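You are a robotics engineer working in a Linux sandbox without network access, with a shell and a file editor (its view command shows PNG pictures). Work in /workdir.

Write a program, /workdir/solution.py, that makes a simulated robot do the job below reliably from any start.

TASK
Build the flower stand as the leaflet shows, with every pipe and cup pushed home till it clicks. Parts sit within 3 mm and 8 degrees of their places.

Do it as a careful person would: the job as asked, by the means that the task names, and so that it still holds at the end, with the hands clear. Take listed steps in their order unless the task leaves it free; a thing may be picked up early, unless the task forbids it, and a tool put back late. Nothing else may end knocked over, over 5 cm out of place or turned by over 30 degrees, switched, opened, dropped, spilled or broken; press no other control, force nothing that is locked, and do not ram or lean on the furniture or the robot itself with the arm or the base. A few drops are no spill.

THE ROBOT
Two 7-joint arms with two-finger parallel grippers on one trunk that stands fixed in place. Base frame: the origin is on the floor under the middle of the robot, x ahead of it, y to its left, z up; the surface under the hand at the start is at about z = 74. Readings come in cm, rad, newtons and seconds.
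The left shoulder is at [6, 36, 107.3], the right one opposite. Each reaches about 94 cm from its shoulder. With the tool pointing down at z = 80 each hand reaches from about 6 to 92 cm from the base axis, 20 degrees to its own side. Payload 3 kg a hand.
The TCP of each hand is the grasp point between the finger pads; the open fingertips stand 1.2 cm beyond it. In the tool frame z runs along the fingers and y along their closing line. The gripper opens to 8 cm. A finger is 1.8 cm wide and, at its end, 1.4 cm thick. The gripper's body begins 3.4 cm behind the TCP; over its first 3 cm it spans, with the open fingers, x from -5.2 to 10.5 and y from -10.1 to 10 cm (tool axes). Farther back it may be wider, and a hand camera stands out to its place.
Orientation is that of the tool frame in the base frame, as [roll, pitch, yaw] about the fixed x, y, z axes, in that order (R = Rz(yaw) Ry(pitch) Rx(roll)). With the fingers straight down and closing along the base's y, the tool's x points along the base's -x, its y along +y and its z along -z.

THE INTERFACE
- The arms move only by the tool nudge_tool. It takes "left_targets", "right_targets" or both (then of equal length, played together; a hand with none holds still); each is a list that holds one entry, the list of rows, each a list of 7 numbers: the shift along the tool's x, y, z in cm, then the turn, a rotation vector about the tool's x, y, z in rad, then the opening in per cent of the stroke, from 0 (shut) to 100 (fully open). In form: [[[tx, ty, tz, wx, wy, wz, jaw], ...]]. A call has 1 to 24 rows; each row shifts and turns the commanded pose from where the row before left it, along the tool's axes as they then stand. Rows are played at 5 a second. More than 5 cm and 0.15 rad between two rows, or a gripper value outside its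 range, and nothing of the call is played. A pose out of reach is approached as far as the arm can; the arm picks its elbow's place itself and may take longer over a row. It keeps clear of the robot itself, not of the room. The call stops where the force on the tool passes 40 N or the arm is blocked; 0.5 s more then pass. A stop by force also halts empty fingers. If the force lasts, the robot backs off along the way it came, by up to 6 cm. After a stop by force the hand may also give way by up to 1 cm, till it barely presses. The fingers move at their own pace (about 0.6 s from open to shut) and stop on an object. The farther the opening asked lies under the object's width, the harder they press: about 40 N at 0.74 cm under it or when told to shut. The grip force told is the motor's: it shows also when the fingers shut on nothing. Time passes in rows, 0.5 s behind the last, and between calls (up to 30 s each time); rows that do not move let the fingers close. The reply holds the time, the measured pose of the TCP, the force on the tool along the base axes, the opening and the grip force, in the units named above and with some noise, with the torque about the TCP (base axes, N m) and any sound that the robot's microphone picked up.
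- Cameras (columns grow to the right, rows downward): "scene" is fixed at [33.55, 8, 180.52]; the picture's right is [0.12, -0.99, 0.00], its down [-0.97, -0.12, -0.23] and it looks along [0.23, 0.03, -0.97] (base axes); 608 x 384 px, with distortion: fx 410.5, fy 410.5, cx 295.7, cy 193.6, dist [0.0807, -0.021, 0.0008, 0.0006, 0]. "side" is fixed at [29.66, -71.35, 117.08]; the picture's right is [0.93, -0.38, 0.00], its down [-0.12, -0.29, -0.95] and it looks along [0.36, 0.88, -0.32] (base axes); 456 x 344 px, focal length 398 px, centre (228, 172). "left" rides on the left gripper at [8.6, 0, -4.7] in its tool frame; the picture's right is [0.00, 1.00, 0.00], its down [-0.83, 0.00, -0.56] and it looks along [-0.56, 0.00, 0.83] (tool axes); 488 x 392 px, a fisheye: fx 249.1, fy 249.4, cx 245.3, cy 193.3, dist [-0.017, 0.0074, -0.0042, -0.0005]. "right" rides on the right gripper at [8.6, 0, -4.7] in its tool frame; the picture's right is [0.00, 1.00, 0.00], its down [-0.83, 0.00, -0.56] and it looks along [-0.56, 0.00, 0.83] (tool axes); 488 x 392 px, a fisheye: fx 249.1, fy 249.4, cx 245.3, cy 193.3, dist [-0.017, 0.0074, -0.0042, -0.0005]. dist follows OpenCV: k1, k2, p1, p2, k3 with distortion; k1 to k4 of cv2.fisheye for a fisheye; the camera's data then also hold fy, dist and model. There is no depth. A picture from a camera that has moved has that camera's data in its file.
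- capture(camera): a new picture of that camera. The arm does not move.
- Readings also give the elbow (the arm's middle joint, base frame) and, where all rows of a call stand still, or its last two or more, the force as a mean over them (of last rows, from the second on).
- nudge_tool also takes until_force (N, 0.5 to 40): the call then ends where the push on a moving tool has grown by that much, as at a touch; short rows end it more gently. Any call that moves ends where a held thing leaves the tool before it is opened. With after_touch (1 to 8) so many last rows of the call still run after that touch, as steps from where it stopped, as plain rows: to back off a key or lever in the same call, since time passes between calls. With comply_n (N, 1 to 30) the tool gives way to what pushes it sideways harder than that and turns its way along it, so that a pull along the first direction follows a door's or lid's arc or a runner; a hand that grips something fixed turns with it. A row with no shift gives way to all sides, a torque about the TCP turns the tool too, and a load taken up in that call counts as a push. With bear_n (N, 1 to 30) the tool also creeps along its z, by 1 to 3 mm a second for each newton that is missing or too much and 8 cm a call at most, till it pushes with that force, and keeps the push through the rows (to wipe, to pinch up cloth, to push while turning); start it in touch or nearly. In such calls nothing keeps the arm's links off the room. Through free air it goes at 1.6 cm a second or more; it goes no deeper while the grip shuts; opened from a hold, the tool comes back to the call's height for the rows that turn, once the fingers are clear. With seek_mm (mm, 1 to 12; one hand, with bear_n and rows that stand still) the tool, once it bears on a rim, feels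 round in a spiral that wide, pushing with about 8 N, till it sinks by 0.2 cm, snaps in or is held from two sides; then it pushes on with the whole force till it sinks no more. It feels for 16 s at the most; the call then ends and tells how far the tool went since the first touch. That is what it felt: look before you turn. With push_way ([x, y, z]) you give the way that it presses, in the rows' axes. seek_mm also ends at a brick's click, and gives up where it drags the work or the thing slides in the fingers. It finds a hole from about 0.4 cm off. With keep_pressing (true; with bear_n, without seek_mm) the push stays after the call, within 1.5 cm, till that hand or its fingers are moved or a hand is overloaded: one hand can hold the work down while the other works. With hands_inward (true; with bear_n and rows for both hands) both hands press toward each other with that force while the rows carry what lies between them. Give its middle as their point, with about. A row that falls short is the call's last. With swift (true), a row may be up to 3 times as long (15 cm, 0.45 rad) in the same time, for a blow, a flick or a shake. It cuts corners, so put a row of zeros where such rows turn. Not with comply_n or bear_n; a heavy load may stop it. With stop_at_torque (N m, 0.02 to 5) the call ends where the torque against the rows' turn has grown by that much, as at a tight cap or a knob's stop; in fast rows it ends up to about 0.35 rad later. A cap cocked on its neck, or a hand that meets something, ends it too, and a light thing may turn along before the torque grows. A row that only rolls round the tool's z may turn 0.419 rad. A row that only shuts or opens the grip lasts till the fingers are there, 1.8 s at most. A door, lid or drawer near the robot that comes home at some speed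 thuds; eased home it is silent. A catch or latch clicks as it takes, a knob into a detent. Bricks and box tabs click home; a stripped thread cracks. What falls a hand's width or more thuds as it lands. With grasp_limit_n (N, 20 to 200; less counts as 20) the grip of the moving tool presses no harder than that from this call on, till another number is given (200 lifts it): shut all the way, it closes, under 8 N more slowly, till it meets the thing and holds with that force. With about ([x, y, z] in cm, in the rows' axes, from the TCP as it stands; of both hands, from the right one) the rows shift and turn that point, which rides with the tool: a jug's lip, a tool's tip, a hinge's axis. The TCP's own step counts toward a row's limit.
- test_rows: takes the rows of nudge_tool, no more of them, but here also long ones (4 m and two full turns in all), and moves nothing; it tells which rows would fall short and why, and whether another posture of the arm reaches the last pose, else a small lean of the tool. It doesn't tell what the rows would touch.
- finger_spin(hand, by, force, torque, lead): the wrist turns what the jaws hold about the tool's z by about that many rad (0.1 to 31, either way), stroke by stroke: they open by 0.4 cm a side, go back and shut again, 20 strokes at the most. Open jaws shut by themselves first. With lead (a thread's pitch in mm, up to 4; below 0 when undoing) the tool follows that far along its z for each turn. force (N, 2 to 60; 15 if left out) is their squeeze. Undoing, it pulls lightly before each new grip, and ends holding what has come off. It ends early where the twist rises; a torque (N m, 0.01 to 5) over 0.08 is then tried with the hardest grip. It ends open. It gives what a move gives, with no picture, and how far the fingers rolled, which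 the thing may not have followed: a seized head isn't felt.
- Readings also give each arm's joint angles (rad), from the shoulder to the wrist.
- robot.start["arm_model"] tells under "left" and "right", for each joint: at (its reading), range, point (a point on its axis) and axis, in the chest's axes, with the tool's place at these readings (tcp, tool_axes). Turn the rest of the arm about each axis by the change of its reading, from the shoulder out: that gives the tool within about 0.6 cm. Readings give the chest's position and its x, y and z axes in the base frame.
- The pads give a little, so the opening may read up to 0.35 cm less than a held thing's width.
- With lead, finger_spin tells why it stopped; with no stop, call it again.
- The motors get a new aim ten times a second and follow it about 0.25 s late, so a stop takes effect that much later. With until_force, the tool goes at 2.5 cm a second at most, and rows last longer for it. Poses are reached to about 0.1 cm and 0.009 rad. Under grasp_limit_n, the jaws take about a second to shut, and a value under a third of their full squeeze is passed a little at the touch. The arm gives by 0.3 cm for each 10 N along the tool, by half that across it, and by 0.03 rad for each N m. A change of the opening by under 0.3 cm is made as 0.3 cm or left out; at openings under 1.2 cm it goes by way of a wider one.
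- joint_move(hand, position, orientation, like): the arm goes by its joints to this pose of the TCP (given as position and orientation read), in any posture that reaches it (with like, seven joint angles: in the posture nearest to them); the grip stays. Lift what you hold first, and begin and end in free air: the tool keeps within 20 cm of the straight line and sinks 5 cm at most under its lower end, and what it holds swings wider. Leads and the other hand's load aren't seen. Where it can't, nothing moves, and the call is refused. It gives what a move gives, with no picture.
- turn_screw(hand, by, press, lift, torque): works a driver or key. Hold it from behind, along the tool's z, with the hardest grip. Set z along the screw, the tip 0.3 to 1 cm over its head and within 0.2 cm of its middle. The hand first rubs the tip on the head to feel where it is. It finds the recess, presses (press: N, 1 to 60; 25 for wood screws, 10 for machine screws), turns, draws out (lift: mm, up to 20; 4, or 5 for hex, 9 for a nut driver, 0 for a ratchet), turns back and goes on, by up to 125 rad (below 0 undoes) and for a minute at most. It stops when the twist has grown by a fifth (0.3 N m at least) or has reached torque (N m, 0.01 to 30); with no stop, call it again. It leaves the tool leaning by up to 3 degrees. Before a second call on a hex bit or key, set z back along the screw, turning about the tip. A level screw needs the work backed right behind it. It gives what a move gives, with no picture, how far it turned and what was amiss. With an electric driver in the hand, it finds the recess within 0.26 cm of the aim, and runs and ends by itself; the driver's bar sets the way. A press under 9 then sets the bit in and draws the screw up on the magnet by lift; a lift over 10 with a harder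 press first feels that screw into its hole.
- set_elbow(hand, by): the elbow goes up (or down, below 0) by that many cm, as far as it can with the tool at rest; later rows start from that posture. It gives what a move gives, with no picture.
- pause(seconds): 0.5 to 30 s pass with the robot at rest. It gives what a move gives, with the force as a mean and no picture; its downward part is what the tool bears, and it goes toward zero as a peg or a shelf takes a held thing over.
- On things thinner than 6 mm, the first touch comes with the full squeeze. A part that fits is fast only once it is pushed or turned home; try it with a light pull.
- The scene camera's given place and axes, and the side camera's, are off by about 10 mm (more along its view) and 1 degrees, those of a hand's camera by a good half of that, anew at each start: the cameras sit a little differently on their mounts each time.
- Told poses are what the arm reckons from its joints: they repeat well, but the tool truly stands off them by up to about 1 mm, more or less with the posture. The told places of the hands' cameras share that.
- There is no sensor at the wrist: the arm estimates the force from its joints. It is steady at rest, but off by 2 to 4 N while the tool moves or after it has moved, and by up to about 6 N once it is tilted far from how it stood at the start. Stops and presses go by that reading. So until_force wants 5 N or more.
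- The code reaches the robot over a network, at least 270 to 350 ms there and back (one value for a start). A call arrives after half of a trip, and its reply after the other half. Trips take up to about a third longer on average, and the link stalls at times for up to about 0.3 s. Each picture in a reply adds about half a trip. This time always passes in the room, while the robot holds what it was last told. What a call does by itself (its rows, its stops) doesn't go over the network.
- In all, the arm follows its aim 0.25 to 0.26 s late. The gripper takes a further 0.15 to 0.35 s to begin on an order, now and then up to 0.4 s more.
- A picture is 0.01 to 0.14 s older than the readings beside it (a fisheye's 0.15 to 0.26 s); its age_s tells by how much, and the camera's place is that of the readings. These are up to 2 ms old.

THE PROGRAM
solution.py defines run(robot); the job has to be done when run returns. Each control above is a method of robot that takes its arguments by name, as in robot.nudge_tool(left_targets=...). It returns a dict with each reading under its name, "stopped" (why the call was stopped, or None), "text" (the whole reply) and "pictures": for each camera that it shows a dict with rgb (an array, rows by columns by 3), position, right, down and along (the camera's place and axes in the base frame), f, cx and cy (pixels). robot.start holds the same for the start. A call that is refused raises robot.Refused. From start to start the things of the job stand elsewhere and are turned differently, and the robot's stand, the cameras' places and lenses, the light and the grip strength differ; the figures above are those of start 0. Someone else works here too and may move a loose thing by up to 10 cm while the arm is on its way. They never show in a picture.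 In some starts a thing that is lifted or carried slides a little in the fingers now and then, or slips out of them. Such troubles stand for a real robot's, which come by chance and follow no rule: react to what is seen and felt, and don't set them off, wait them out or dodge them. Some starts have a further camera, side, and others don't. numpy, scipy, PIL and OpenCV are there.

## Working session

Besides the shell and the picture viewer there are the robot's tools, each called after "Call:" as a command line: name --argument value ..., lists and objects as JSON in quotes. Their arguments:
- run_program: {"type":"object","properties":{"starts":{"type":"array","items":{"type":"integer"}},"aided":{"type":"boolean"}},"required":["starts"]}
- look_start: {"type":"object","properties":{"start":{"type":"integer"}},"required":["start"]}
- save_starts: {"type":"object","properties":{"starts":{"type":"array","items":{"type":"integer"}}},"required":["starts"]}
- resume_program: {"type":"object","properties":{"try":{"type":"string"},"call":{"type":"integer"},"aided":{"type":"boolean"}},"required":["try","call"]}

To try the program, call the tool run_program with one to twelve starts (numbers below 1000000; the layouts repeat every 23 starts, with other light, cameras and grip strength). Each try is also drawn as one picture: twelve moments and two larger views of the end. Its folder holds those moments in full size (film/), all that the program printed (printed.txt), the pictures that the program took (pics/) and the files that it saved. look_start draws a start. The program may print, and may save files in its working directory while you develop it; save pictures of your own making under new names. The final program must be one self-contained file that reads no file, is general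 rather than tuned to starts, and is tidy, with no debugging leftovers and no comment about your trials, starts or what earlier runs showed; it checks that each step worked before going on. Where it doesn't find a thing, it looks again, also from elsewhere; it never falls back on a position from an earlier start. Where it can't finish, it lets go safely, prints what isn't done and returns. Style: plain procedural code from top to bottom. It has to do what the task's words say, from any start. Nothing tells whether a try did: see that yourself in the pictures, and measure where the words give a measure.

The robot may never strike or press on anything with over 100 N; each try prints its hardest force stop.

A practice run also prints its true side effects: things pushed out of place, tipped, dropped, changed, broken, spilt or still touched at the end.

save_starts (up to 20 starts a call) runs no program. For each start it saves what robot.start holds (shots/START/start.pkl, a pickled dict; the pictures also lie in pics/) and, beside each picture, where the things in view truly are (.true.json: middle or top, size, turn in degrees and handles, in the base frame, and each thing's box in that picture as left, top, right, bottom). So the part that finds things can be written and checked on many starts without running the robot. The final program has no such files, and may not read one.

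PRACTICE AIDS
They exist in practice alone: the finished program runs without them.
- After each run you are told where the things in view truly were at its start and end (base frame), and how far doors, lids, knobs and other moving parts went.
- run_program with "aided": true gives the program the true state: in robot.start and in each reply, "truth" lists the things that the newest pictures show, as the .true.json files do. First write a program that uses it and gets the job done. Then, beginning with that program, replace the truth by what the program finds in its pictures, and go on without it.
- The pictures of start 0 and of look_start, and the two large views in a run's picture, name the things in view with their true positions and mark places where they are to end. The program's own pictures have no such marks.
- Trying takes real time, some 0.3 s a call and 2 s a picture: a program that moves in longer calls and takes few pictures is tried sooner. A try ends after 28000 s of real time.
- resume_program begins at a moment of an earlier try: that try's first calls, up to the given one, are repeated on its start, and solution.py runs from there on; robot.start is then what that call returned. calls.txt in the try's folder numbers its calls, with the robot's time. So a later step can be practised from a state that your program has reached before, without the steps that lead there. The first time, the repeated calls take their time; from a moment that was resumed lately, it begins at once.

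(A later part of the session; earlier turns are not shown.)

```bash
cd /workdir; cat dev/p6_plan.py
```

```text
# ---------------------------------------------------------------- planning grips and ways

STATE = {}
BUILT = ["hub"]
SITE = {}
HOVER = 7.0
PAD = 0.35
SWEEP = 13.7

FINGER_BALLS = np.array([(x, y, 1.02, 0.2) for x in (-0.68, 0.68) for y in (0.2, 1.22)]
                        + [(x, 0.72, z, 0.72) for x in (-0.25, 0.25) for z in (0.5, -0.3)]
                        + [(0, 1.35, -1.3, 1.1), (0, 1.5, -2.4, 1.25)])
PALM_BALLS = np.array([(0, y, -5.3, 2.0) for y in np.linspace(-8.4, 8.4, 9)] + [(0, y, -7.5, 2.8) for y in np.linspace(-7.8, 7.8, 6)]
                      + [(x, y, -4.6, 1.1) for x in (-0.8, 0.8) for y in (-9.2, -5.2, -3.2, 3.2, 5.2, 9.2)]
                      + [(x, y, -4.1, 0.7) for x in (-1.1, 1.1) for y in (-1.2, 0, 1.2)]
                      + [(-4.4, y, z, 0.9) for y in (-0.8, 0.8) for z in (-5.1, -6.3, -7.5)]
                      + [(9.2, 0, -6.4, 1.9), (7.2, 0, -7.1, 0.9), (5.7, 0, -7.7, 0.9), (4.2, 0, -8.3, 0.9)]
                      + [(0, 0, -12, 4.8), (0, 0, -16, 5.0), (0, 0, -21, 6.0), (4.7, 4.7, -13.3, 2.8), (4.7, -4.7, -13.3, 2.8)])

# Round stretches by which a part can be held: origin, axis, and for each place on it (height, radius, cost).
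HOLDS = {
    "hub": [((0, 0, 0), Z, [(3.0, 1.35, 0)])],
    "hub side": [((0, 0, 0), -X, [(2.7, 1.35, 0)])],
    "leg": [((0, 0, 0), Z, [(7.1, 1.0, 0), (5.5, 1.0, 0.6)])],
    "upright": [((0, 0, 0), Z, [(8.2, 1.35, 0), (4.8, 1.0, 0.5), (1.5, 1.0, 1.5)])],
    "long riser": [((0, 0, 0), Z, [(8.7, 1.35, 0), (5.2, 1.0, 0.5), (1.5, 1.0, 1.5)])],
    "short riser": [((0, 0, 0), Z, [(5.5, 1.15, 0), (2.2, 0.8, 1.0)])],
    "ring": [((0, 0, 0), Z, [(1.45, 2.9, 0), (1.7, 2.9, 0.3)])],
    "ring aside": [((0, 0, 0), Z, [(1.2, 2.9, 0), (1.5, 2.9, 0.2)])],
    "fork": [((5.5, 0, 0), Z, [(6.9, 1.35, 0)]), ((-5.5, 0, 0), Z, [(6.9, 1.15, 0.2)])],
    "fork collar": [((0, 0, 0), Z, [(3.2, 1.3, 0), (3.6, 1.3, 0.3)])],
    "wide cup": [((0, 0, 0), Z, [(4.5, 2.6, 0), (1.0, 1.0, 2.0)])],
    "narrow cup": [((0, 0, 0), Z, [(4.5, 2.0, 0), (1.0, 0.8, 2.0)])],
}
SLANTS = {"ring": (39, 43, 47, 51), "ring aside": (45, 60, 75, 90), "hub side": (12, 20), "fork collar": (70, 80, 90)}


def tool(hand):
    return tool_pose(STATE, hand)


def joints(hand):
    return np.array(STATE[hand + "_joint angles"])


def other(hand):
    return HANDS[hand == "left"]


def load_of(hand):
    return [name for name in HELD if HELD[name] == hand]


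def placed(name):
    return tool(HELD[name]) @ POSES[name] if name in HELD else POSES[name]


def loose_parts():
    return [name for name in PARTS if name in POSES and name not in BUILT and name not in HELD]


def hand_balls(poses, widths, load=()):
    """Balls (x, y, z, radius) that cover the gripper at each of many poses, and what it carries."""
    fingers = FINGER_BALLS + np.broadcast_to(widths, len(poses))[:, None, None] * [0, 0.5, 0, 0]
    rigid = np.vstack([PALM_BALLS] + [table_of(skin_of([name])[::13], [0.3]) for name in load])
    balls = np.concatenate([fingers, fingers * [1, -1, 1, 1], np.tile(rigid, (len(poses), 1, 1))], 1)
    balls[..., :3] = balls[..., :3] @ poses[:, :3, :3].transpose(0, 2, 1) + poses[:, None, :3, 3]
    return balls


def arm_balls(hand, q):
    points = forward(hand, q)[1]
    shoulder, elbow, wrist = points[:, 1], points[:, 3], points[:, 4]
    centres = [(shoulder + elbow) / 2] + [elbow + (wrist - elbow) * share for share in np.linspace(0, 1, 6)]
    return np.concatenate([np.stack(centres, 1), np.full((len(q), len(centres), 1), 8.0)], 2)


def obstacles(without=(), arm=None):
    """The surfaces of the parts, and of one of the arms, as a tree of points."""
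    points = [np.zeros((1, 3))] + [carry(placed(name), shape_of(name)["skin"]) for name in PARTS if name in POSES and name not in without]
    if arm:
        balls = np.vstack([hand_balls(tool(arm)[None], STATE[arm + "_gripper_width"])[0], arm_balls(arm, joints(arm)[None])[0]])
        points += [balls[:, :3] + balls[:, 3:] * unit(np.array(way)) for way in itertools.product((-1, 0, 1), repeat=3)]
    return cKDTree(np.vstack(points))


def clearance(balls, tree, slabs=FIXTURES):
    centres = balls[..., :3]
    return (np.minimum(tree.query(centres, distance_upper_bound=12)[0], slab_gap(centres, slabs)) - balls[..., 3]).min(-1)


def pose_costs(hand, poses, widths, tree, offsets=(0 * Z,), least=0.12):
    """How awkward each tool pose is, also when shifted by the offsets; infinite out of reach or too near anything."""
    gap, widths = np.full(len(poses), 9.0), np.broadcast_to(widths, len(poses))
    for offset in offsets:
        live = gap > least
        gap[live] = np.minimum(gap[live], clearance(hand_balls(poses[live], widths[live]) + [*offset, 0], tree))
    costs, q, live = np.full(len(poses), np.inf), np.zeros((len(poses), 7)), np.flatnonzero(gap > least)
    if len(live):
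        q[live], reached = solve_joints(hand, poses[live])
        moved = poses[live].copy()
        moved[:, :3, 3] += offsets[-1]
        far, reached_too = solve_joints(hand, moved, q[live])
        room = np.minimum(joint_room(hand, q[live]), joint_room(hand, far))
        bend = np.minimum(q[live, 3], far[:, 3])
        free = reached & reached_too & (room > 0.12) & (bend > 0.6) & (clearance(arm_balls(hand, q[live]), tree) > 1)
        cost = (4 * np.maximum(0.55 - room, 0) + 3 * np.maximum(1.05 - bend, 0) + 0.3 * np.maximum(np.abs(q[live, 4]) - 0.6, 0)
                + 2 * np.maximum(least + 0.35 - gap[live], 0) + 0.2 * np.maximum(least + 2 - gap[live], 0))
        costs[live[free]] = cost[free]
    return costs, q


def grips_of(hold, pose):
    """The ways to hold a part at this pose from above: tool poses in the part's frame, its width, the opening and a cost for each."""
    rows, flips = [], (-1,) if hold == "hub side" else (1, -1)
    for origin, axis, places in HOLDS[hold]:
        up = pose[2, :3] - pose[2, :3] @ axis * axis
        first = unit(up) if np.linalg.norm(up) > 0.5 else np.roll(axis, 1)
        for swing, slant in itertools.product(range(0, 360, 15), np.radians(SLANTS.get(hold, range(-90, 91, 15)))):
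            out = turn(axis, swing) @ first
            z, x = -math.sin(slant) * axis - math.cos(slant) * out, math.sin(slant) * out - math.cos(slant) * axis
            y = np.cross(z, x)
            if z @ pose[2, :3] > -0.55 or abs(y @ pose[2, :3]) > 0.35 or hold == "fork" and abs(y[0]) < 0.85:
                continue
            for (height, radius, cost), flip, lift, spare in itertools.product(places, flips, (0, 0.3, 0.6), (0.7, 0.3)):
                G = frame(np.column_stack([flip * x, flip * y, z]), origin + height * axis + lift * out - PAD * z)
                rows.append((G, 2 * radius, 2 * (radius + spare),
                             cost + lift ** 2 + 1.5 * (0.7 - spare) + 2 * abs(y @ pose[2, :3]) + 0.25 * (flip < 0) + 0.3 * (1 + z @ pose[2, :3])))
    return [np.array(column) for column in zip(*rows)]


def sweep(*corners):
    """Offsets at short steps along a way that begins with no offset."""
    corners = [0 * Z, *corners]
    return [a + (b - a) * t for a, b in zip(corners, corners[1:]) for t in np.linspace(0, 1, 2 + int(math.dist(a, b) / 2))[1:]]


def picks_of(hand, hold, pose, tree):
    """The grips that this hand can take on a part at this pose."""
    grips = grips_of(hold, pose)
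    if not grips:
        return None
    poses, widths, openings, costs = grips
    more, q = pose_costs(hand, pose @ poses, openings, tree, [0 * Z] + sweep(HOVER * Z))
    free = np.isfinite(more)
    costs = costs + more + RANDOM.uniform(0, 0.15 * min(STATE["setbacks"], 4), len(costs))
    return dict(grip=poses[free], width=widths[free], opening=openings[free], cost=costs[free], q=q[free]) if free.any() else None


def best_plan(hand, name, picks, goals, tree, offsets, tries=6):
    """The cheapest pair of a pick and a goal for the part that this hand can bring together and leave again, or None."""
    if picks is None:
        return None
    goals, own = np.asarray(goals), cKDTree(shape_of(name)["skin"])
    which, goal = np.indices((len(picks["grip"]), len(goals))).reshape(2, -1)
    poses = goals[goal] @ picks["grip"][which]
    lean = 1 + poses[:, 2, 2]
    guess = np.where(lean < 0.55, picks["cost"][which] + 2 * lean ** 2 + 2 * np.abs(poses[:, 2, 1]), np.inf)
    order = np.argsort(guess)[:np.isfinite(guess).sum()]
    marks = np.round(table_of(poses[order, :3].reshape(-1, 12), picks["opening"][which[order], None]), 2) @ np.sqrt(np.arange(2, 15) * math.pi)
    order, best = order[np.sort(np.unique(marks, return_index=True)[1])], None
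    for batch in [order[i:i + 300] for i in range(0, len(order), 300)][:tries]:
        if best and guess[batch[0]] > best["cost"]:
            break
        batch = batch[clearance(hand_balls(poses[batch], picks["width"][which[batch]]), tree) > 0.2]
        for rise in (1, 2.5, 4.5, HOVER):
            balls = hand_balls(picks["grip"][which[batch]], picks["opening"][which[batch]])
            gaps = own.query(balls[..., :3] + rise * goals[goal[batch], None, 2, :3], distance_upper_bound=7)[0] - balls[..., 3]
            batch = batch[gaps.min(1) > 0.12]
        more, q = pose_costs(hand, poses[batch], picks["opening"][which[batch]], tree, [0 * Z] + offsets)
        costs = guess[batch] + more + 0.12 * np.abs(q - picks["q"][which[batch]]).max(1)
        if len(batch) and costs.min() < (best["cost"] if best else np.inf):
            i = batch[costs.argmin()]
            best = dict({key: picks[key][which[i]] for key in picks}, hand=hand, goal=goals[goal[i]], cost=costs.min())
    return best


def cheapest(plans):
    return min(filter(None, plans), key=lambda plan: plan["cost"], default=None)


def find_way(hand, goal, q_goal, width):
    """Tool poses along clear ways to the goal, the best first: straight out, across with the joints turning evenly, and straight in."""
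    load, start = load_of(hand), tool(hand)
    tree, tight = obstacles(load, other(hand)), []

    def gaps(poses, q):
        return np.minimum(clearance(hand_balls(poses, width, load), tree), clearance(arm_balls(hand, q), tree))

    def shortfall(poses, q):
        """How far a stretch falls short of a comfortable clearance; infinite if it is too close."""
        gone, gap = np.linalg.norm(poses[:, :3, 3] - np.array([start, goal])[:, None, :3, 3], axis=2), gaps(poses, q)
        if (gap < np.minimum((ends - 0.4 + 0.03 * gone).min(0), 0.5)).any():
            return np.inf
        return (np.minimum((ends - 0.3 + 0.25 * gone).min(0), 3.0) - gap).max()

    def exits(pose, q):
        """Straight stretches that lead away from a pose: each as its cost, its shortfall, its poses and the last posture."""
        palm = carry(pose, -8 * Z)
        aside = [unit((towards - palm) * [1, 1, 0]) for towards in (ARMS[hand]["points"][0], 2 * palm - placed("hub")[:3, 3] if "hub" in POSES else palm)]
        found = [(0, -1, [pose], q)]
        for way, extra in zip([Z, -pose[:3, 2], unit(aside[0] + 0.7 * Z), unit(aside[1] + 0.7 * Z)], (0, 6, 8, 8)):
            poses, posture, worst = [pose], q, -1
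            for length in range(2, 38, 2):
                poses = poses + [shifted(pose, length * way)]
                (posture,), (reached,) = solve_joints(hand, poses[-1][None], posture)
                worst = max(worst, shortfall(poses[-1][None], posture[None])) if reached else np.inf
                if np.isinf(worst):
                    break
                if length in ((4, 8, 14, 20, 28, 36) if extra == 0 else (8, 16, 26)):
                    found.append((length + extra, worst, poses, posture))
        return found

    def across(a, b, drawn_in):
        via = (a + b) / 2 - [0, drawn_in, 0, 0, 0, 0, 0]
        q = np.vstack([np.linspace(c, d, 3 + int(np.abs(c - d).max() / 0.08))[1:] for c, d in ((a, via), (via, b))])
        return forward(hand, q)[0], q

    ends = gaps(np.array([start, goal]), np.array([joints(hand), q_goal]))[:, None]
    direct = across(joints(hand), q_goal, 0)
    if shortfall(*direct) <= 0:
        yield np.array([*direct[0][:-1], goal])
    choices = itertools.product(exits(start, joints(hand)), exits(goal, q_goal), (0, 0.4))
    for out, back, drawn_in in sorted(choices, key=lambda way: way[0][0] + way[1][0] + 50 * way[2] + 15 * max(way[0][1], way[1][1], 0)):
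        poses, q = across(out[3], back[3], drawn_in)
        lack, way = shortfall(poses, q), np.array([*out[2][1:], *poses[:-1], *back[2][::-1]])
        if lack <= max(out[1], back[1], 0):
            yield way
        elif np.isfinite(lack):
            tight.append((lack, way))
    yield from (way for _, way in sorted(tight, key=lambda way: way[0]))


# Where each part goes: the part that takes it, its origin there, and how far it slides on.
JOINTS = {
    "leg": ("hub", (DEPTH, 0, 0), DEPTH), "upright": ("hub", (0, 0, 2.1), DEPTH), "ring": ("upright", (0, 0, -0.75), 10.05),
    "fork": ("upright", (0, 0, 7.5), DEPTH), "long riser": ("fork", (5.5, 0, 6.2), DEPTH), "short riser": ("fork", (-5.5, 0, 6.2), DEPTH),
    "wide cup": ("long riser", (0, 0, 8.0), DEPTH), "narrow cup": ("short riser", (0, 0, 4.8), DEPTH),
}


def seat_of(name):
    parent, spot, _ = JOINTS[kind_of(name)]
    hub, base = placed("hub"), placed(parent)
    return frame(align(hub[:3, 2], base[:3, 2]) @ hub[:3, :3] @ turn(Y, 90 * (name in LEGS)), carry(base, spot))


def plan_fitting(name):
    """The best way to take a part from where it lies straight to its seat, with that seat in the camera's view, or None."""
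    seat, depth, plans = seat_of(name), JOINTS[kind_of(name)][2], []
    goals = [seat @ frame(turn(Z, spin)) for spin in range(0, 360, 90 if name == "fork" else 15)]
    way_out = (depth + 1) * seat[:3, 2]
    bracing = "right" if load_of("right") else None
    for hand in ["left"] if name in LEGS else HANDS:
        picks = picks_of(hand, kind_of(name), POSES[name], obstacles(arm=bracing))
        if picks:
            cameras = picks["grip"] @ MOUNTS[hand]
            sight = unit(-Z - cameras[:, :3, 3])
            central, grazing = (sight * cameras[:, :3, 2]).sum(1), -sight[:, 2] * (name != "ring")
            picks["cost"] = picks["cost"] + np.where(central > 0.77, 2 * ramp(central, 0.88, 0.77) + 2 * ramp(grazing, 0.9, 0.98), np.inf)
        plans.append(best_plan(hand, name, picks, goals, obstacles([name], bracing), sweep(way_out, way_out + 4 * Z)))
    return cheapest(plans)


def could_fit(name, pose):
    """What fitting a part from this pose would cost once its turn has come; infinite if it cannot be done."""
    known = dict(POSES)
    for part in [part for part in loose_parts() if in_the_way(part)] + (BUILT[1:] if name in LEGS else []):
        del POSES[part]
    if name in LEGS or len(BUILT) <= len(LEGS):
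        POSES["hub"] = SITE["pose"]
    for part in PARTS[len(LEGS) + 1:PARTS.index(name)]:
        if part not in BUILT:
            POSES[part] = seat_of(part)
    POSES[name] = pose
    plan = plan_fitting(name)
    POSES.update(known)
    for part in set(POSES) - set(known):
        del POSES[part]
    return plan["cost"] if plan else np.inf


def in_the_way(name, site=None):
    """Whether a part lies where the legs are fed in and swung round."""
    local = carry(inverse(SITE["pose"] if site is None else site), skin_of([name]))
    return bool((np.hypot(local[:, 0], local[:, 1]) < SWEEP + 1.3 + 3 * (local[:, 2] > 1.8)).any()
                or (np.hypot(local[:, 0] - SWEEP, local[:, 1]) < 3.6).any())


def choose_site():
    """The hub's pose on the board for building: room to swing the legs, easy for both arms, and with little to clear away."""
    sites = np.array([frame(turn(Z, feed), carry(POSES["board"], [x, y, 2.15]))
                      for x, y, feed in itertools.product(range(-4, 5, 2), range(-10, 11), range(60, 121, 15))])
    rim = np.vstack([SWEEP * around(SWEEP, 1.5), (SWEEP + 2.8) * X]) - 0.6 * Z
    empty = obstacles(PARTS)
    sites = sites[[slab_gap(carry(site, rim), FIXTURES[1:]).min() > 1.2 for site in sites]]
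    require(len(sites), "there is no room on the board")
    costs = (pose_costs("right", sites @ frame(down(0, -16), -2.7 * X), 4, empty, [0 * Z, HOVER * Z])[0]
             + pose_costs("left", sites @ frame(down(0, 30), 9 * X + 0.5 * Z), 4, empty, [0 * Z, HOVER * Z])[0])
    require(np.isfinite(costs.min()), "the arms cannot meet over the board")
    for i in np.flatnonzero(costs < costs.min() + 2):
        costs[i] += (sum((1.5 if name in LEGS else 0.5) * in_the_way(name, sites[i]) for name in loose_parts())
                     + 0.02 * math.dist(sites[i, :2, 3], POSES["board"][:2, 3]) + 0.3 * abs(sites[i, 0, 0]) - 100)
    SITE["pose"] = sites[costs.argmin()]


def stands_free(name, pose, tree):
    """Whether a part could be left at this pose: on an even surface, apart from other things and from the stand."""
    skin = carry(pose, shape_of(name)["skin"])
    feet = skin[skin[:, 2] < skin[:, 2].min() + 0.25]
    feet = (feet[::len(feet) // 10 + 1, None] + 1.2 * around(1, 1)).reshape(-1, 3)
    skin = skin[::5]
    if feet[0, 2] < TABLE + 0.5:
        cells = np.clip(np.int32((skin[:, :2] - BARE["low"]) / 0.5), 0, np.array(BARE["room"].shape) - 1)
        if BARE["room"][tuple(cells.T)].min() < 2:
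            return False
    return (np.abs(slab_gap(feet, holes=True)).max() < 0.4 and slab_gap(skin + 0.5 * Z).min() > 0.3
            and slab_gap(skin, ["rest", "leaflet"]).min() > skin[:, 2].min() - TABLE - 0.1
            and tree.query(skin, distance_upper_bound=4)[0].min() > 3.2
            and np.linalg.norm(skin[:, :2] - SITE["pose"][:2, 3], axis=1).min() > SWEEP + 4.5)


def plan_parking(name):
    """A way to put a part aside so that it can be fitted from there later, or None."""
    pose, tree = POSES[name], obstacles([name])
    picks = {hand: picks_of(hand, "ring aside" if name == "ring" else kind_of(name), pose, obstacles()) for hand in HANDS}
    spots = carry(POSES["board"], [(x, y, 0) for x in np.arange(-21, 16, 3) for y in np.arange(-66, 67, 3)])
    spots[:, 2] = TABLE + 6
    spots[:, 2] -= slab_gap(spots, FIXTURES[:2])
    spots = spots[np.argsort(np.linalg.norm(spots - SITE["pose"][:3, 3] + 6 * X, axis=1) + RANDOM.uniform(0, 3 * STATE["setbacks"], len(spots)))]
    for lean, roll, _ in sorted(RESTS[kind_of(name)], key=lambda rest: -resting(name, *rest[:2])[2, :3] @ pose[2, :3] if name == "fork"
                                else abs(rest[0] - angle(pose[:3, 2], Z))):
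        rest = resting(name, lean, roll)
        spins = [0] if name == "fork" or lean == 0 else [round(math.degrees(math.atan2(pose[2, 1], -pose[2, 0])))] if abs(pose[2, 2]) < 0.7 else range(0, 360, 30)
        found = []
        for hand in [hand for hand in HANDS if picks[hand]]:
            shoulder, tried = ARMS[hand]["points"][0], []
            for spot in spots[np.linalg.norm(spots - shoulder, axis=1) < 86]:
                if len(tried) == 5 or any(math.dist(spot, past) < 7 for past in tried):
                    continue
                goals = [frame(turn(Z, yaw), spot) @ rest for yaw in range(0, 360, 30)]
                goals = [goal for goal in goals if stands_free(name, goal, tree)]
                if len(goals) > 3:
                    tried.append(spot)
                    goals.sort(key=lambda goal: -goal[:2, 2] @ unit(spot - shoulder)[:2])
                    for goal in goals[::2]:
                        plan = best_plan(hand, name, picks[hand], [goal @ frame(turn(Z, spin)) for spin in spins], tree, sweep(HOVER * Z), 2)
                        if plan:
                            plan["cost"] += (could_fit(name, goal) if name != "hub" else 0) + math.dist(spot, pose[:3, 3]) / 40
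                            if np.isfinite(plan["cost"]):
                                found.append(plan)
                                break
                    if found and found[-1]["hand"] == hand:
                        break
        if found:
            return cheapest(found)
    return None


def plan_shove(name):
    """Where shut fingers can come down beside a hemmed-in part and push it into the open, or None."""
    pose, skin, others, plans = POSES[name], skin_of([name]), obstacles([name]), []
    board, middle = POSES["board"], carry(pose, middle_of(name))
    centres = [carry(pose, origin + height * axis) for origin, axis, places in HOLDS[kind_of(name)] for height, _, _ in places]
    for azimuth in math.degrees(math.atan2(board[1, 0], board[0, 0])) + np.arange(0, 360, 30):
        way, after = turn(Z, azimuth) @ X, []
        for distance in (1.8, 3.5, 5.5, 8, 11):
            moved, forward_by = skin[::5] + distance * way, way @ board[:3, 0]
            at_edge = forward_by < -0.1 and carry(inverse(board), middle + distance * way)[0] < 1.5 - SHAPES["board"]["half"][0]
            if at_edge or slab_gap(moved + 0.4 * Z).min() < 0 or others.query(moved)[0].min() < 0.4:
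                break
            after = [picks["cost"].min() for hand in HANDS if (picks := picks_of(hand, kind_of(name), shifted(pose, 0.8 * distance * way), others))]
            if after:
                break
        if not after:
            continue
        starts, costs = [], []
        for centre, high, flip, pitch in itertools.product(centres, (-0.3, 0.1, 0.35, 0.6), (0, 180), (0, -12, 12)):
            behind = ((skin - centre)[np.abs((skin - centre) @ np.cross(Z, way)) < 1.4] @ way).min()
            starts.append(frame(down(azimuth + flip, pitch), centre + (behind - 1.3) * way + (1.22 + high) * Z))
            costs.append(3 * high + abs(pitch) / 15 + distance / 4 + min(after) / 2 + max(-forward_by, 0))
        for hand in HANDS:
            total = (costs + pose_costs(hand, np.array(starts), 0, obstacles(), [0 * Z] + sweep(HOVER * Z), 0.05)[0]
                     + pose_costs(hand, np.array(starts), 0, others, sweep(distance * way), 0.05)[0])
            if np.isfinite(total.min()):
                plans.append(dict(hand=hand, grip=inverse(pose) @ starts[total.argmin()], way=way, distance=distance, cost=total.min()))
    return cheapest(plans)
```

```bash
cd /workdir; cat dev/p7_move.py; sed -n 1,230p dev/p8_job.py
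```

```text
# ---------------------------------------------------------------- moving the arms

JAWS = {hand: 8.0 for hand in HANDS}


def require(condition, trouble):
    if not condition:
        raise RuntimeError(trouble)


def take_readings(reply):
    STATE.update(reply)
    STATE["clicks"] += sum("heard" in line and ("snap" in line or "click" in line) for line in reply["text"].splitlines())


def rows_through(hand, poses, step, swing):
    """Rows that lead the tool through the poses at an even pace, none longer than step (cm) or swing (rad)."""
    poses = [tool(hand), *poses]
    moves = [(b[:3, 3] - a[:3, 3], rotvec(a[:3, :3].T @ b[:3, :3])) for a, b in zip(poses, poses[1:])]
    marks = np.cumsum([0] + [max(np.linalg.norm(shift) / step, np.linalg.norm(spin) / swing, 1e-6) for shift, spin in moves])
    rows, last = [], poses[0]
    for share in np.interp(np.linspace(0, marks[-1], math.ceil(marks[-1]) + 1)[1:], marks, np.arange(len(marks))):
        i = min(int(share), len(moves) - 1)
        pose = shifted(poses[i] @ twist(np.r_[0, 0, 0, moves[i][1] * (share - i)]), moves[i][0] * (share - i))
        change, last = inverse(last) @ pose, pose
        rows.append([*change[:3, 3].tolist(), *rotvec(change[:3, :3]).tolist(), JAWS[hand] / 0.08])
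    return rows


def play(robot, hand, rows, until_force=None):
    """Plays rows. Tells whether they ended early at the force asked; any other stop is a trouble."""
    for i in range(0, len(rows), 24):
        options = {"until_force": until_force} if until_force else {}
        take_readings(robot.nudge_tool(**{hand + "_targets": [rows[i:i + 24]]}, **options))
        if STATE["stopped"]:
            require(until_force and "as was asked" in STATE["stopped"], "the %s arm %s" % (hand, STATE["stopped"]))
            return True
    return False


def still(hand):
    return [[0.0] * 6 + [JAWS[hand] / 0.08]]


def move(robot, hand, goal, step=1.5, until_force=None):
    return play(robot, hand, rows_through(hand, [goal], step, 0.06) + still(hand), until_force)


def set_jaws(robot, hand, opening):
    JAWS[hand] = min(float(opening), 8.0)
    play(robot, hand, still(hand) * 2)


def in_reach(robot, hand, poses):
    coarse = max(1.0, len(rows_through(hand, poses, 6, 0.2)) / 23)
    return "fall short" not in robot.test_rows(**{hand + "_targets": [rows_through(hand, poses, 6 * coarse, 0.2 * coarse)]})["text"]


def travel(robot, hand, goal):
    """Takes the tool to the goal by a way that keeps the arm and its load clear of everything known."""
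    q_goal, reached = solve_joints(hand, goal[None])
    require(reached[0], "a pose is out of the %s arm's reach" % hand)
    width = max(STATE[hand + "_gripper_width"], JAWS[hand])
    for poses in itertools.islice(find_way(hand, goal, q_goal[0], width), 12):
        if in_reach(robot, hand, poses):
            play(robot, hand, rows_through(hand, poses, 3.5, 0.13) + still(hand))
            require(near(tool(hand), goal, 1.5, 5), "the %s arm fell short" % hand)
            return
    require(False, "the %s arm has no clear way" % hand)


def down(yaw, pitch=0):
    return turn(Z, yaw) @ np.diag([-1.0, 1.0, -1.0]) @ turn(Y, pitch)


def park(robot, hand):
    """Takes an empty hand out of the other's way, to its own side."""
    side = np.sign(ARMS[hand]["points"][0, 1])
    goal = frame(down(20 * side), [42, 56 * side, 104])
    if not load_of(hand) and not near(tool(hand), goal, 1.5, 5):
        travel(robot, hand, goal)


def look(robot, hand):
    return make_view(hand, robot.capture(camera=hand)["pictures"][hand], STATE)


def look_at(robot, hand, target, distance):
    """A view of a spot from about above it, from the nearest pose that is free."""
    out = target - ARMS[hand]["points"][0]
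    azimuth, poses, costs = math.degrees(math.atan2(out[1], out[0])), [], []
    for yaw, pitch, back, farther in itertools.product((0, -35, 35), (14, 4, -6, -16), (0, 6, 12, 20), (0, 7, 14)):
        R = down(0.7 * azimuth + yaw, pitch)
        eye = target - back * unit(out * [1, 1, 0]) - (distance + farther) * R @ MOUNTS[hand][:3, 2]
        poses.append(frame(R, eye - R @ MOUNTS[hand][:3, 3]))
        costs.append(abs(yaw) / 70 + (14 - pitch) / 30 + back / 8 + farther / 8)
    costs = costs + pose_costs(hand, np.array(poses), 8.0, obstacles(arm=other(hand)), least=4)[0]
    require(np.isfinite(costs.min()), "the %s hand finds no place to look from" % hand)
    JAWS[hand] = 8.0
    travel(robot, hand, poses[costs.argmin()])
    return look(robot, hand)


# ---------------------------------------------------------------- the job

SEARCH_ORDER = ["block", "hub"] + LEGS + ["wide cup", "narrow cup", "ring", "upright", "fork", "long riser", "short riser"]
UNCLICKED = []
TAKEN_AT = {}
RAISED = 0.5
MOST_SETBACKS = 12
MOST_STEPS = 90


def body_of(name):
    """The names of the things that move as one with this one."""
    return list(BUILT) if name == "hub" else [name]


def top_of_stand():
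    return skin_of(BUILT)[:, 2].max() if "hub" in POSES else TABLE


def first_look(robot):
    """Finds the board, and how the cameras sit on their mounts."""
    views = [make_view(hand, robot.start["pictures"][hand], robot.start) for hand in HANDS if hand in robot.start["pictures"]]
    for x, y in ((64, 22), (52, 28), (74, 18)):
        views += [look_at(robot, hand, np.array([x, side * y, TABLE]), 46) for hand, side in (("right", -1), ("left", 1))]
        if find_board(views):
            return views
    del POSES["board"]
    require(False, "the work board is not in sight")


def find_again(name, views):
    """Fits a thing near its last known pose. Tells how believable it is there."""
    names = body_of(name)
    close = best_views(names, views)
    fit([(names, [0.5, 0.5, 0.2, 4, 4, 6] if name in PARTS and len(names) == 1 else [0.5, 0.5, 0.2, 0.3, 0.3, 3])], close, [4, 3, 2, 2])
    return worth_of(names, close)


def poses_at_seat(name, last):
    """Where a part that was last at this pose may have stayed on the stand: in its seat, or caught askew at the mouth."""
    seat, depth = seat_of(name), JOINTS[kind_of(name)][2]
    seat = frame(align(last[:3, 2], seat[:3, 2]) @ last[:3, :3], seat[:3, 3])
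    leans = [np.eye(4)] + [frame(turn(way, 18), (depth - 0.7) * Z) for way in around(1, 1)]
    return [seat @ lean @ frame(turn(Z, spin)) for spin in ((0, -20, 20, -40, 40) if name == "fork" else [0]) for lean in leans]


def is_seated(name):
    seat, pose = seat_of(name), placed(name)
    off = carry(inverse(seat), pose[:3, 3])
    return math.hypot(*off[:2]) < 0.45 and -0.6 < off[2] < (0.6 if name == "ring" else 1.6) and angle(pose[:3, 2], seat[:3, 2]) < 7


def count_in(name):
    """Takes a seated part as a part of the stand. It stays due till it has clicked. The hub's x axis marks its next free socket."""
    BUILT.extend([name] * (name not in BUILT))
    UNCLICKED[:] = [] if STATE["clicks"] or name == "ring" else [name]
    STATE["clicks"] = 0
    if name in LEGS and not UNCLICKED:
        POSES["hub"] = POSES["hub"] @ frame(turn(Z, -90))


def find_things(views):
    """Checks every thing at its last known pose, and searches for those that are not plainly there."""
    if UNCLICKED:
        BUILT.remove(UNCLICKED.pop())
    due, names = unfinished()[0], [name for name in SEARCH_ORDER if name == "hub" or name not in BUILT]
    worths = {name: find_again(name, views) if name in POSES else 0 for name in names}
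    note("again", *["%s %.2f" % item for item in worths.items()])  # DEV
    unsure = {name: {part: POSES.pop(part) for part in body_of(name) if part in POSES} for name in names if worths[name] < 0.5}
    space = edge_layers(views, POSES["board"][:2, 3] - [27, 70], POSES["board"][:2, 3] + [33, 60]) if unsure else None
    for name, before in unsure.items():
        POSES.update(before)
        hunches = poses_at_seat(name, before.get(name, np.eye(4))) if name == due and SITE and "hub" in POSES else []
        worth = locate(body_of(name), views, space, [0.9] if name == "block" else (0.2, 0.9, 2.5), hunches)
        note("found", name, worth, carry(POSES[name], middle_of(name)), angle(POSES[name][:3, 2], Z))  # DEV
        lasting = before and (name == "block" or len(before) > 1)
        if worth < max(worths[name] + 0.1, 0.4 if lasting else 0.3):
            POSES.update(before)
            if worths[name] < 0.3 and not lasting:
                print("I do not see the %s." % name)
                del POSES[name]
    if due in POSES and "hub" in POSES and is_seated(due):
        count_in(due)


def survey(robot):
    """Looks over the table from twelve places, other ones after each setback, and finds every thing that lies there."""
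    first = "block" not in POSES
    earlier, views = first_look(robot) if first else [], []
    jitter = np.append(RANDOM.uniform(-4, 4, 2), 0) * (STATE["setbacks"] > 0)
    for hand, lanes in (("right", (-8, -26, -45)), ("left", (38, 20, 3))):
        park(robot, other(hand))
        for x, y in zip((-10, 8, 8, -10, -10, 8), np.repeat(lanes, 2)):
            views.append(look_at(robot, hand, POSES["board"][:3, 3] + [x, y, 0] + jitter, 31 + max(0, top_of_stand() - 92)))
    if first:
        calibrate(earlier + views, ["board"], [8, 6, 4, 3, 2, 2])
    if "leaflet" not in POSES:
        find_leaflet(earlier + views)
    find_things(views)
    if first:
        calibrate(views, [name for name in POSES if name != "leaflet"], [3, 2, 2, 2])
    if "rest" not in POSES and any(leg in POSES for leg in LEGS):
        find_rest(views)
    find_bare_table(views)
    require("block" in POSES and "hub" in POSES, "the hub or the block is not in sight")
    if not SITE:
        choose_site()


def confirm(names, views):
    """Fits a resting thing, and the loose things round it, to close pictures, which must bear them out."""
    name = names[0]
    middle = carry(placed(name), middle_of(name))
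    if name in loose_parts() or names == ["hub"]:
        share = track(names, views, [0.5, 0.5, 0.2, 4, 4, 6], look_alikes(name, 12) + ROLLED)
        if floor_gap(names) < 0.6:
            POSES[name] = shifted(POSES[name], -Z * max(floor_gap(names), -0.5))
            fit([(names, [0.3, 0.3, 0.05, 2, 2, 3])], views, [4, 3, 2, 2])
    else:
        share = track(names, views, [0.5, 0.5, 0.15, 0.6, 0.6, 3], ROLLED if name == "hub" else ())
    note("confirm", name, share, carry(placed(name), middle_of(name)) - middle)  # DEV
    if share < 0.4:
        DOUBTED.append((kind_of(name), middle))
    require(share >= 0.4, "the %s is not where it was" % name)
    tree = cKDTree(carry(placed(name), shape_of(name)["skin"]))
    for part in loose_parts() if len(views) == 1 else []:
        if part != name and tree.query(skin_of([part])[::10])[0].min() < 12 and support([part], views)[1] > 60:
            share = track([part], views, [0.2, 0.2, 0.1, 1, 1, 2], ROLLED[:8])
            note("neighbour", part, share)  # DEV
            require(share > 0.35, "the %s is not where it was" % part)


def take_hold(hand, names):
    for name in names:
        POSES[name], HELD[name] = inverse(tool(hand)) @ POSES[name], hand


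def hover_over(robot, plan, names, opening):
    """Brings the hand over a thing, set as planned, and checks the thing's place from there."""
    hand = plan["hand"]
    park(robot, other(hand))
    JAWS[hand] = opening
    travel(robot, hand, shifted(placed(names[0]) @ plan["grip"], HOVER * Z))
    views = [look(robot, hand)]
    confirm(names, views)
    return views


def pick(robot, plan, names):
    """Grips a thing as planned. Returns False, with nothing touched, if a closer look calls for another plan."""
    hand, grip, name = plan["hand"], plan["grip"], names[0]
    note("pick", name, hand, plan["cost"], (placed(name) @ grip)[:3, 3], angle((placed(name) @ grip)[:3, 2], -Z), (plan["goal"] @ grip)[:3, 3], angle((plan["goal"] @ grip)[:3, 2], -Z))  # DEV
    views = hover_over(robot, plan, names, plan["opening"])
    goal = placed(name) @ grip
    room = pose_costs(hand, goal[None], JAWS[hand], obstacles(), [0 * Z] + sweep(HOVER * Z), -0.05)[0][0]
    if np.isinf(room) or not near(shifted(goal, HOVER * Z), tool(hand), 2.5, 12):
        return False
    touched = play(robot, hand, rows_through(hand, [shifted(goal, 4 * Z), goal], 0.5, 0.04) + still(hand), 12)
    require(not touched, "the fingers met something beside the %s" % name)
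    confirm(names, views + [look(robot, hand)])
    goal = placed(name) @ grip
    note("pick correction", name, carry(inverse(tool(hand)), goal[:3, 3]))  # DEV
    require(near(goal, tool(hand), 1.0, 12), "the %s has moved" % name)
    if math.dist(goal[:3, 3], tool(hand)[:3, 3]) > 0.08:
        move(robot, hand, frame(tool(hand)[:3, :3], goal[:3, 3]), 0.3)
    set_jaws(robot, hand, 0)
    width = STATE[hand + "_gripper_width"] + 0.08
    if name == "fork" and name not in BUILT and 2.1 < width < 2.9 and (width > 2.5) != (plan["width"] > 2.5):
        other_arm = frame(turn(Z, 180))
        POSES[name], plan["goal"], plan["width"] = POSES[name] @ other_arm, plan["goal"] @ other_arm, width
        note("other arm", width)  # DEV
    require(abs(width - plan["width"]) < 0.45, "the fingers missed the %s" % name)
    if name in HELD:
        POSES[name] = placed(name)
    take_hold(hand, names)
    return True


def lift(robot, hand, height=HOVER):
    move(robot, hand, shifted(tool(hand), height * Z))


def carry_to(robot, hand, goal):
    """Lifts what the hand has just gripped and takes it to the goal, noting the way back."""
    TAKEN_AT[hand] = tool(hand)
    lift(robot, hand)
    travel(robot, hand, goal)


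def check_hold(hand, name, view):
    """Measures how a part lies in the fingers."""
    require(STATE[hand + "_gripper_width"] > 1.0, "the %s has slipped from the fingers" % name)
    before = POSES[name]  # DEV
    for _ in range(4):
        believed = POSES[name]
        share = track(body_of(name), [view], [0.3, 0.08, 0.3, 2, 6, 2], SLID)
        if angle(believed[:3, 2], POSES[name][:3, 2]) < 1.5:
            break
    note("hold", name, share, (inverse(before) @ POSES[name])[:3, 3], np.degrees(rotvec(POSES[name][:3, :3] @ before[:3, :3].T)))  # DEV
    require(share > 0.4, "the %s has shifted in the fingers" % name)


def push_on(hand, way, free):
    return float((np.array(free) - STATE[hand + "_ft_force"]) @ way)


def advance(robot, hand, way, distance, step, until_force):
    """Goes along a line till the force has grown by so much. Tells whether it has."""
    return play(robot, hand, rows_through(hand, [shifted(tool(hand), distance * way)], step, 1), until_force)


def ease_off(robot, hand, way, free):
    for _ in range(3):
        if push_on(hand, way, free) > 5:
            move(robot, hand, shifted(tool(hand), -0.04 * push_on(hand, way, free) * way), 0.3)


def release(hand):
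    TAKEN_AT.pop(hand, None)
    for name in load_of(hand):
        POSES[name] = placed(name)
        del HELD[name]


def let_go(robot, hand, opening):
    release(hand)
    set_jaws(robot, hand, opening)
    lift(robot, hand)
```

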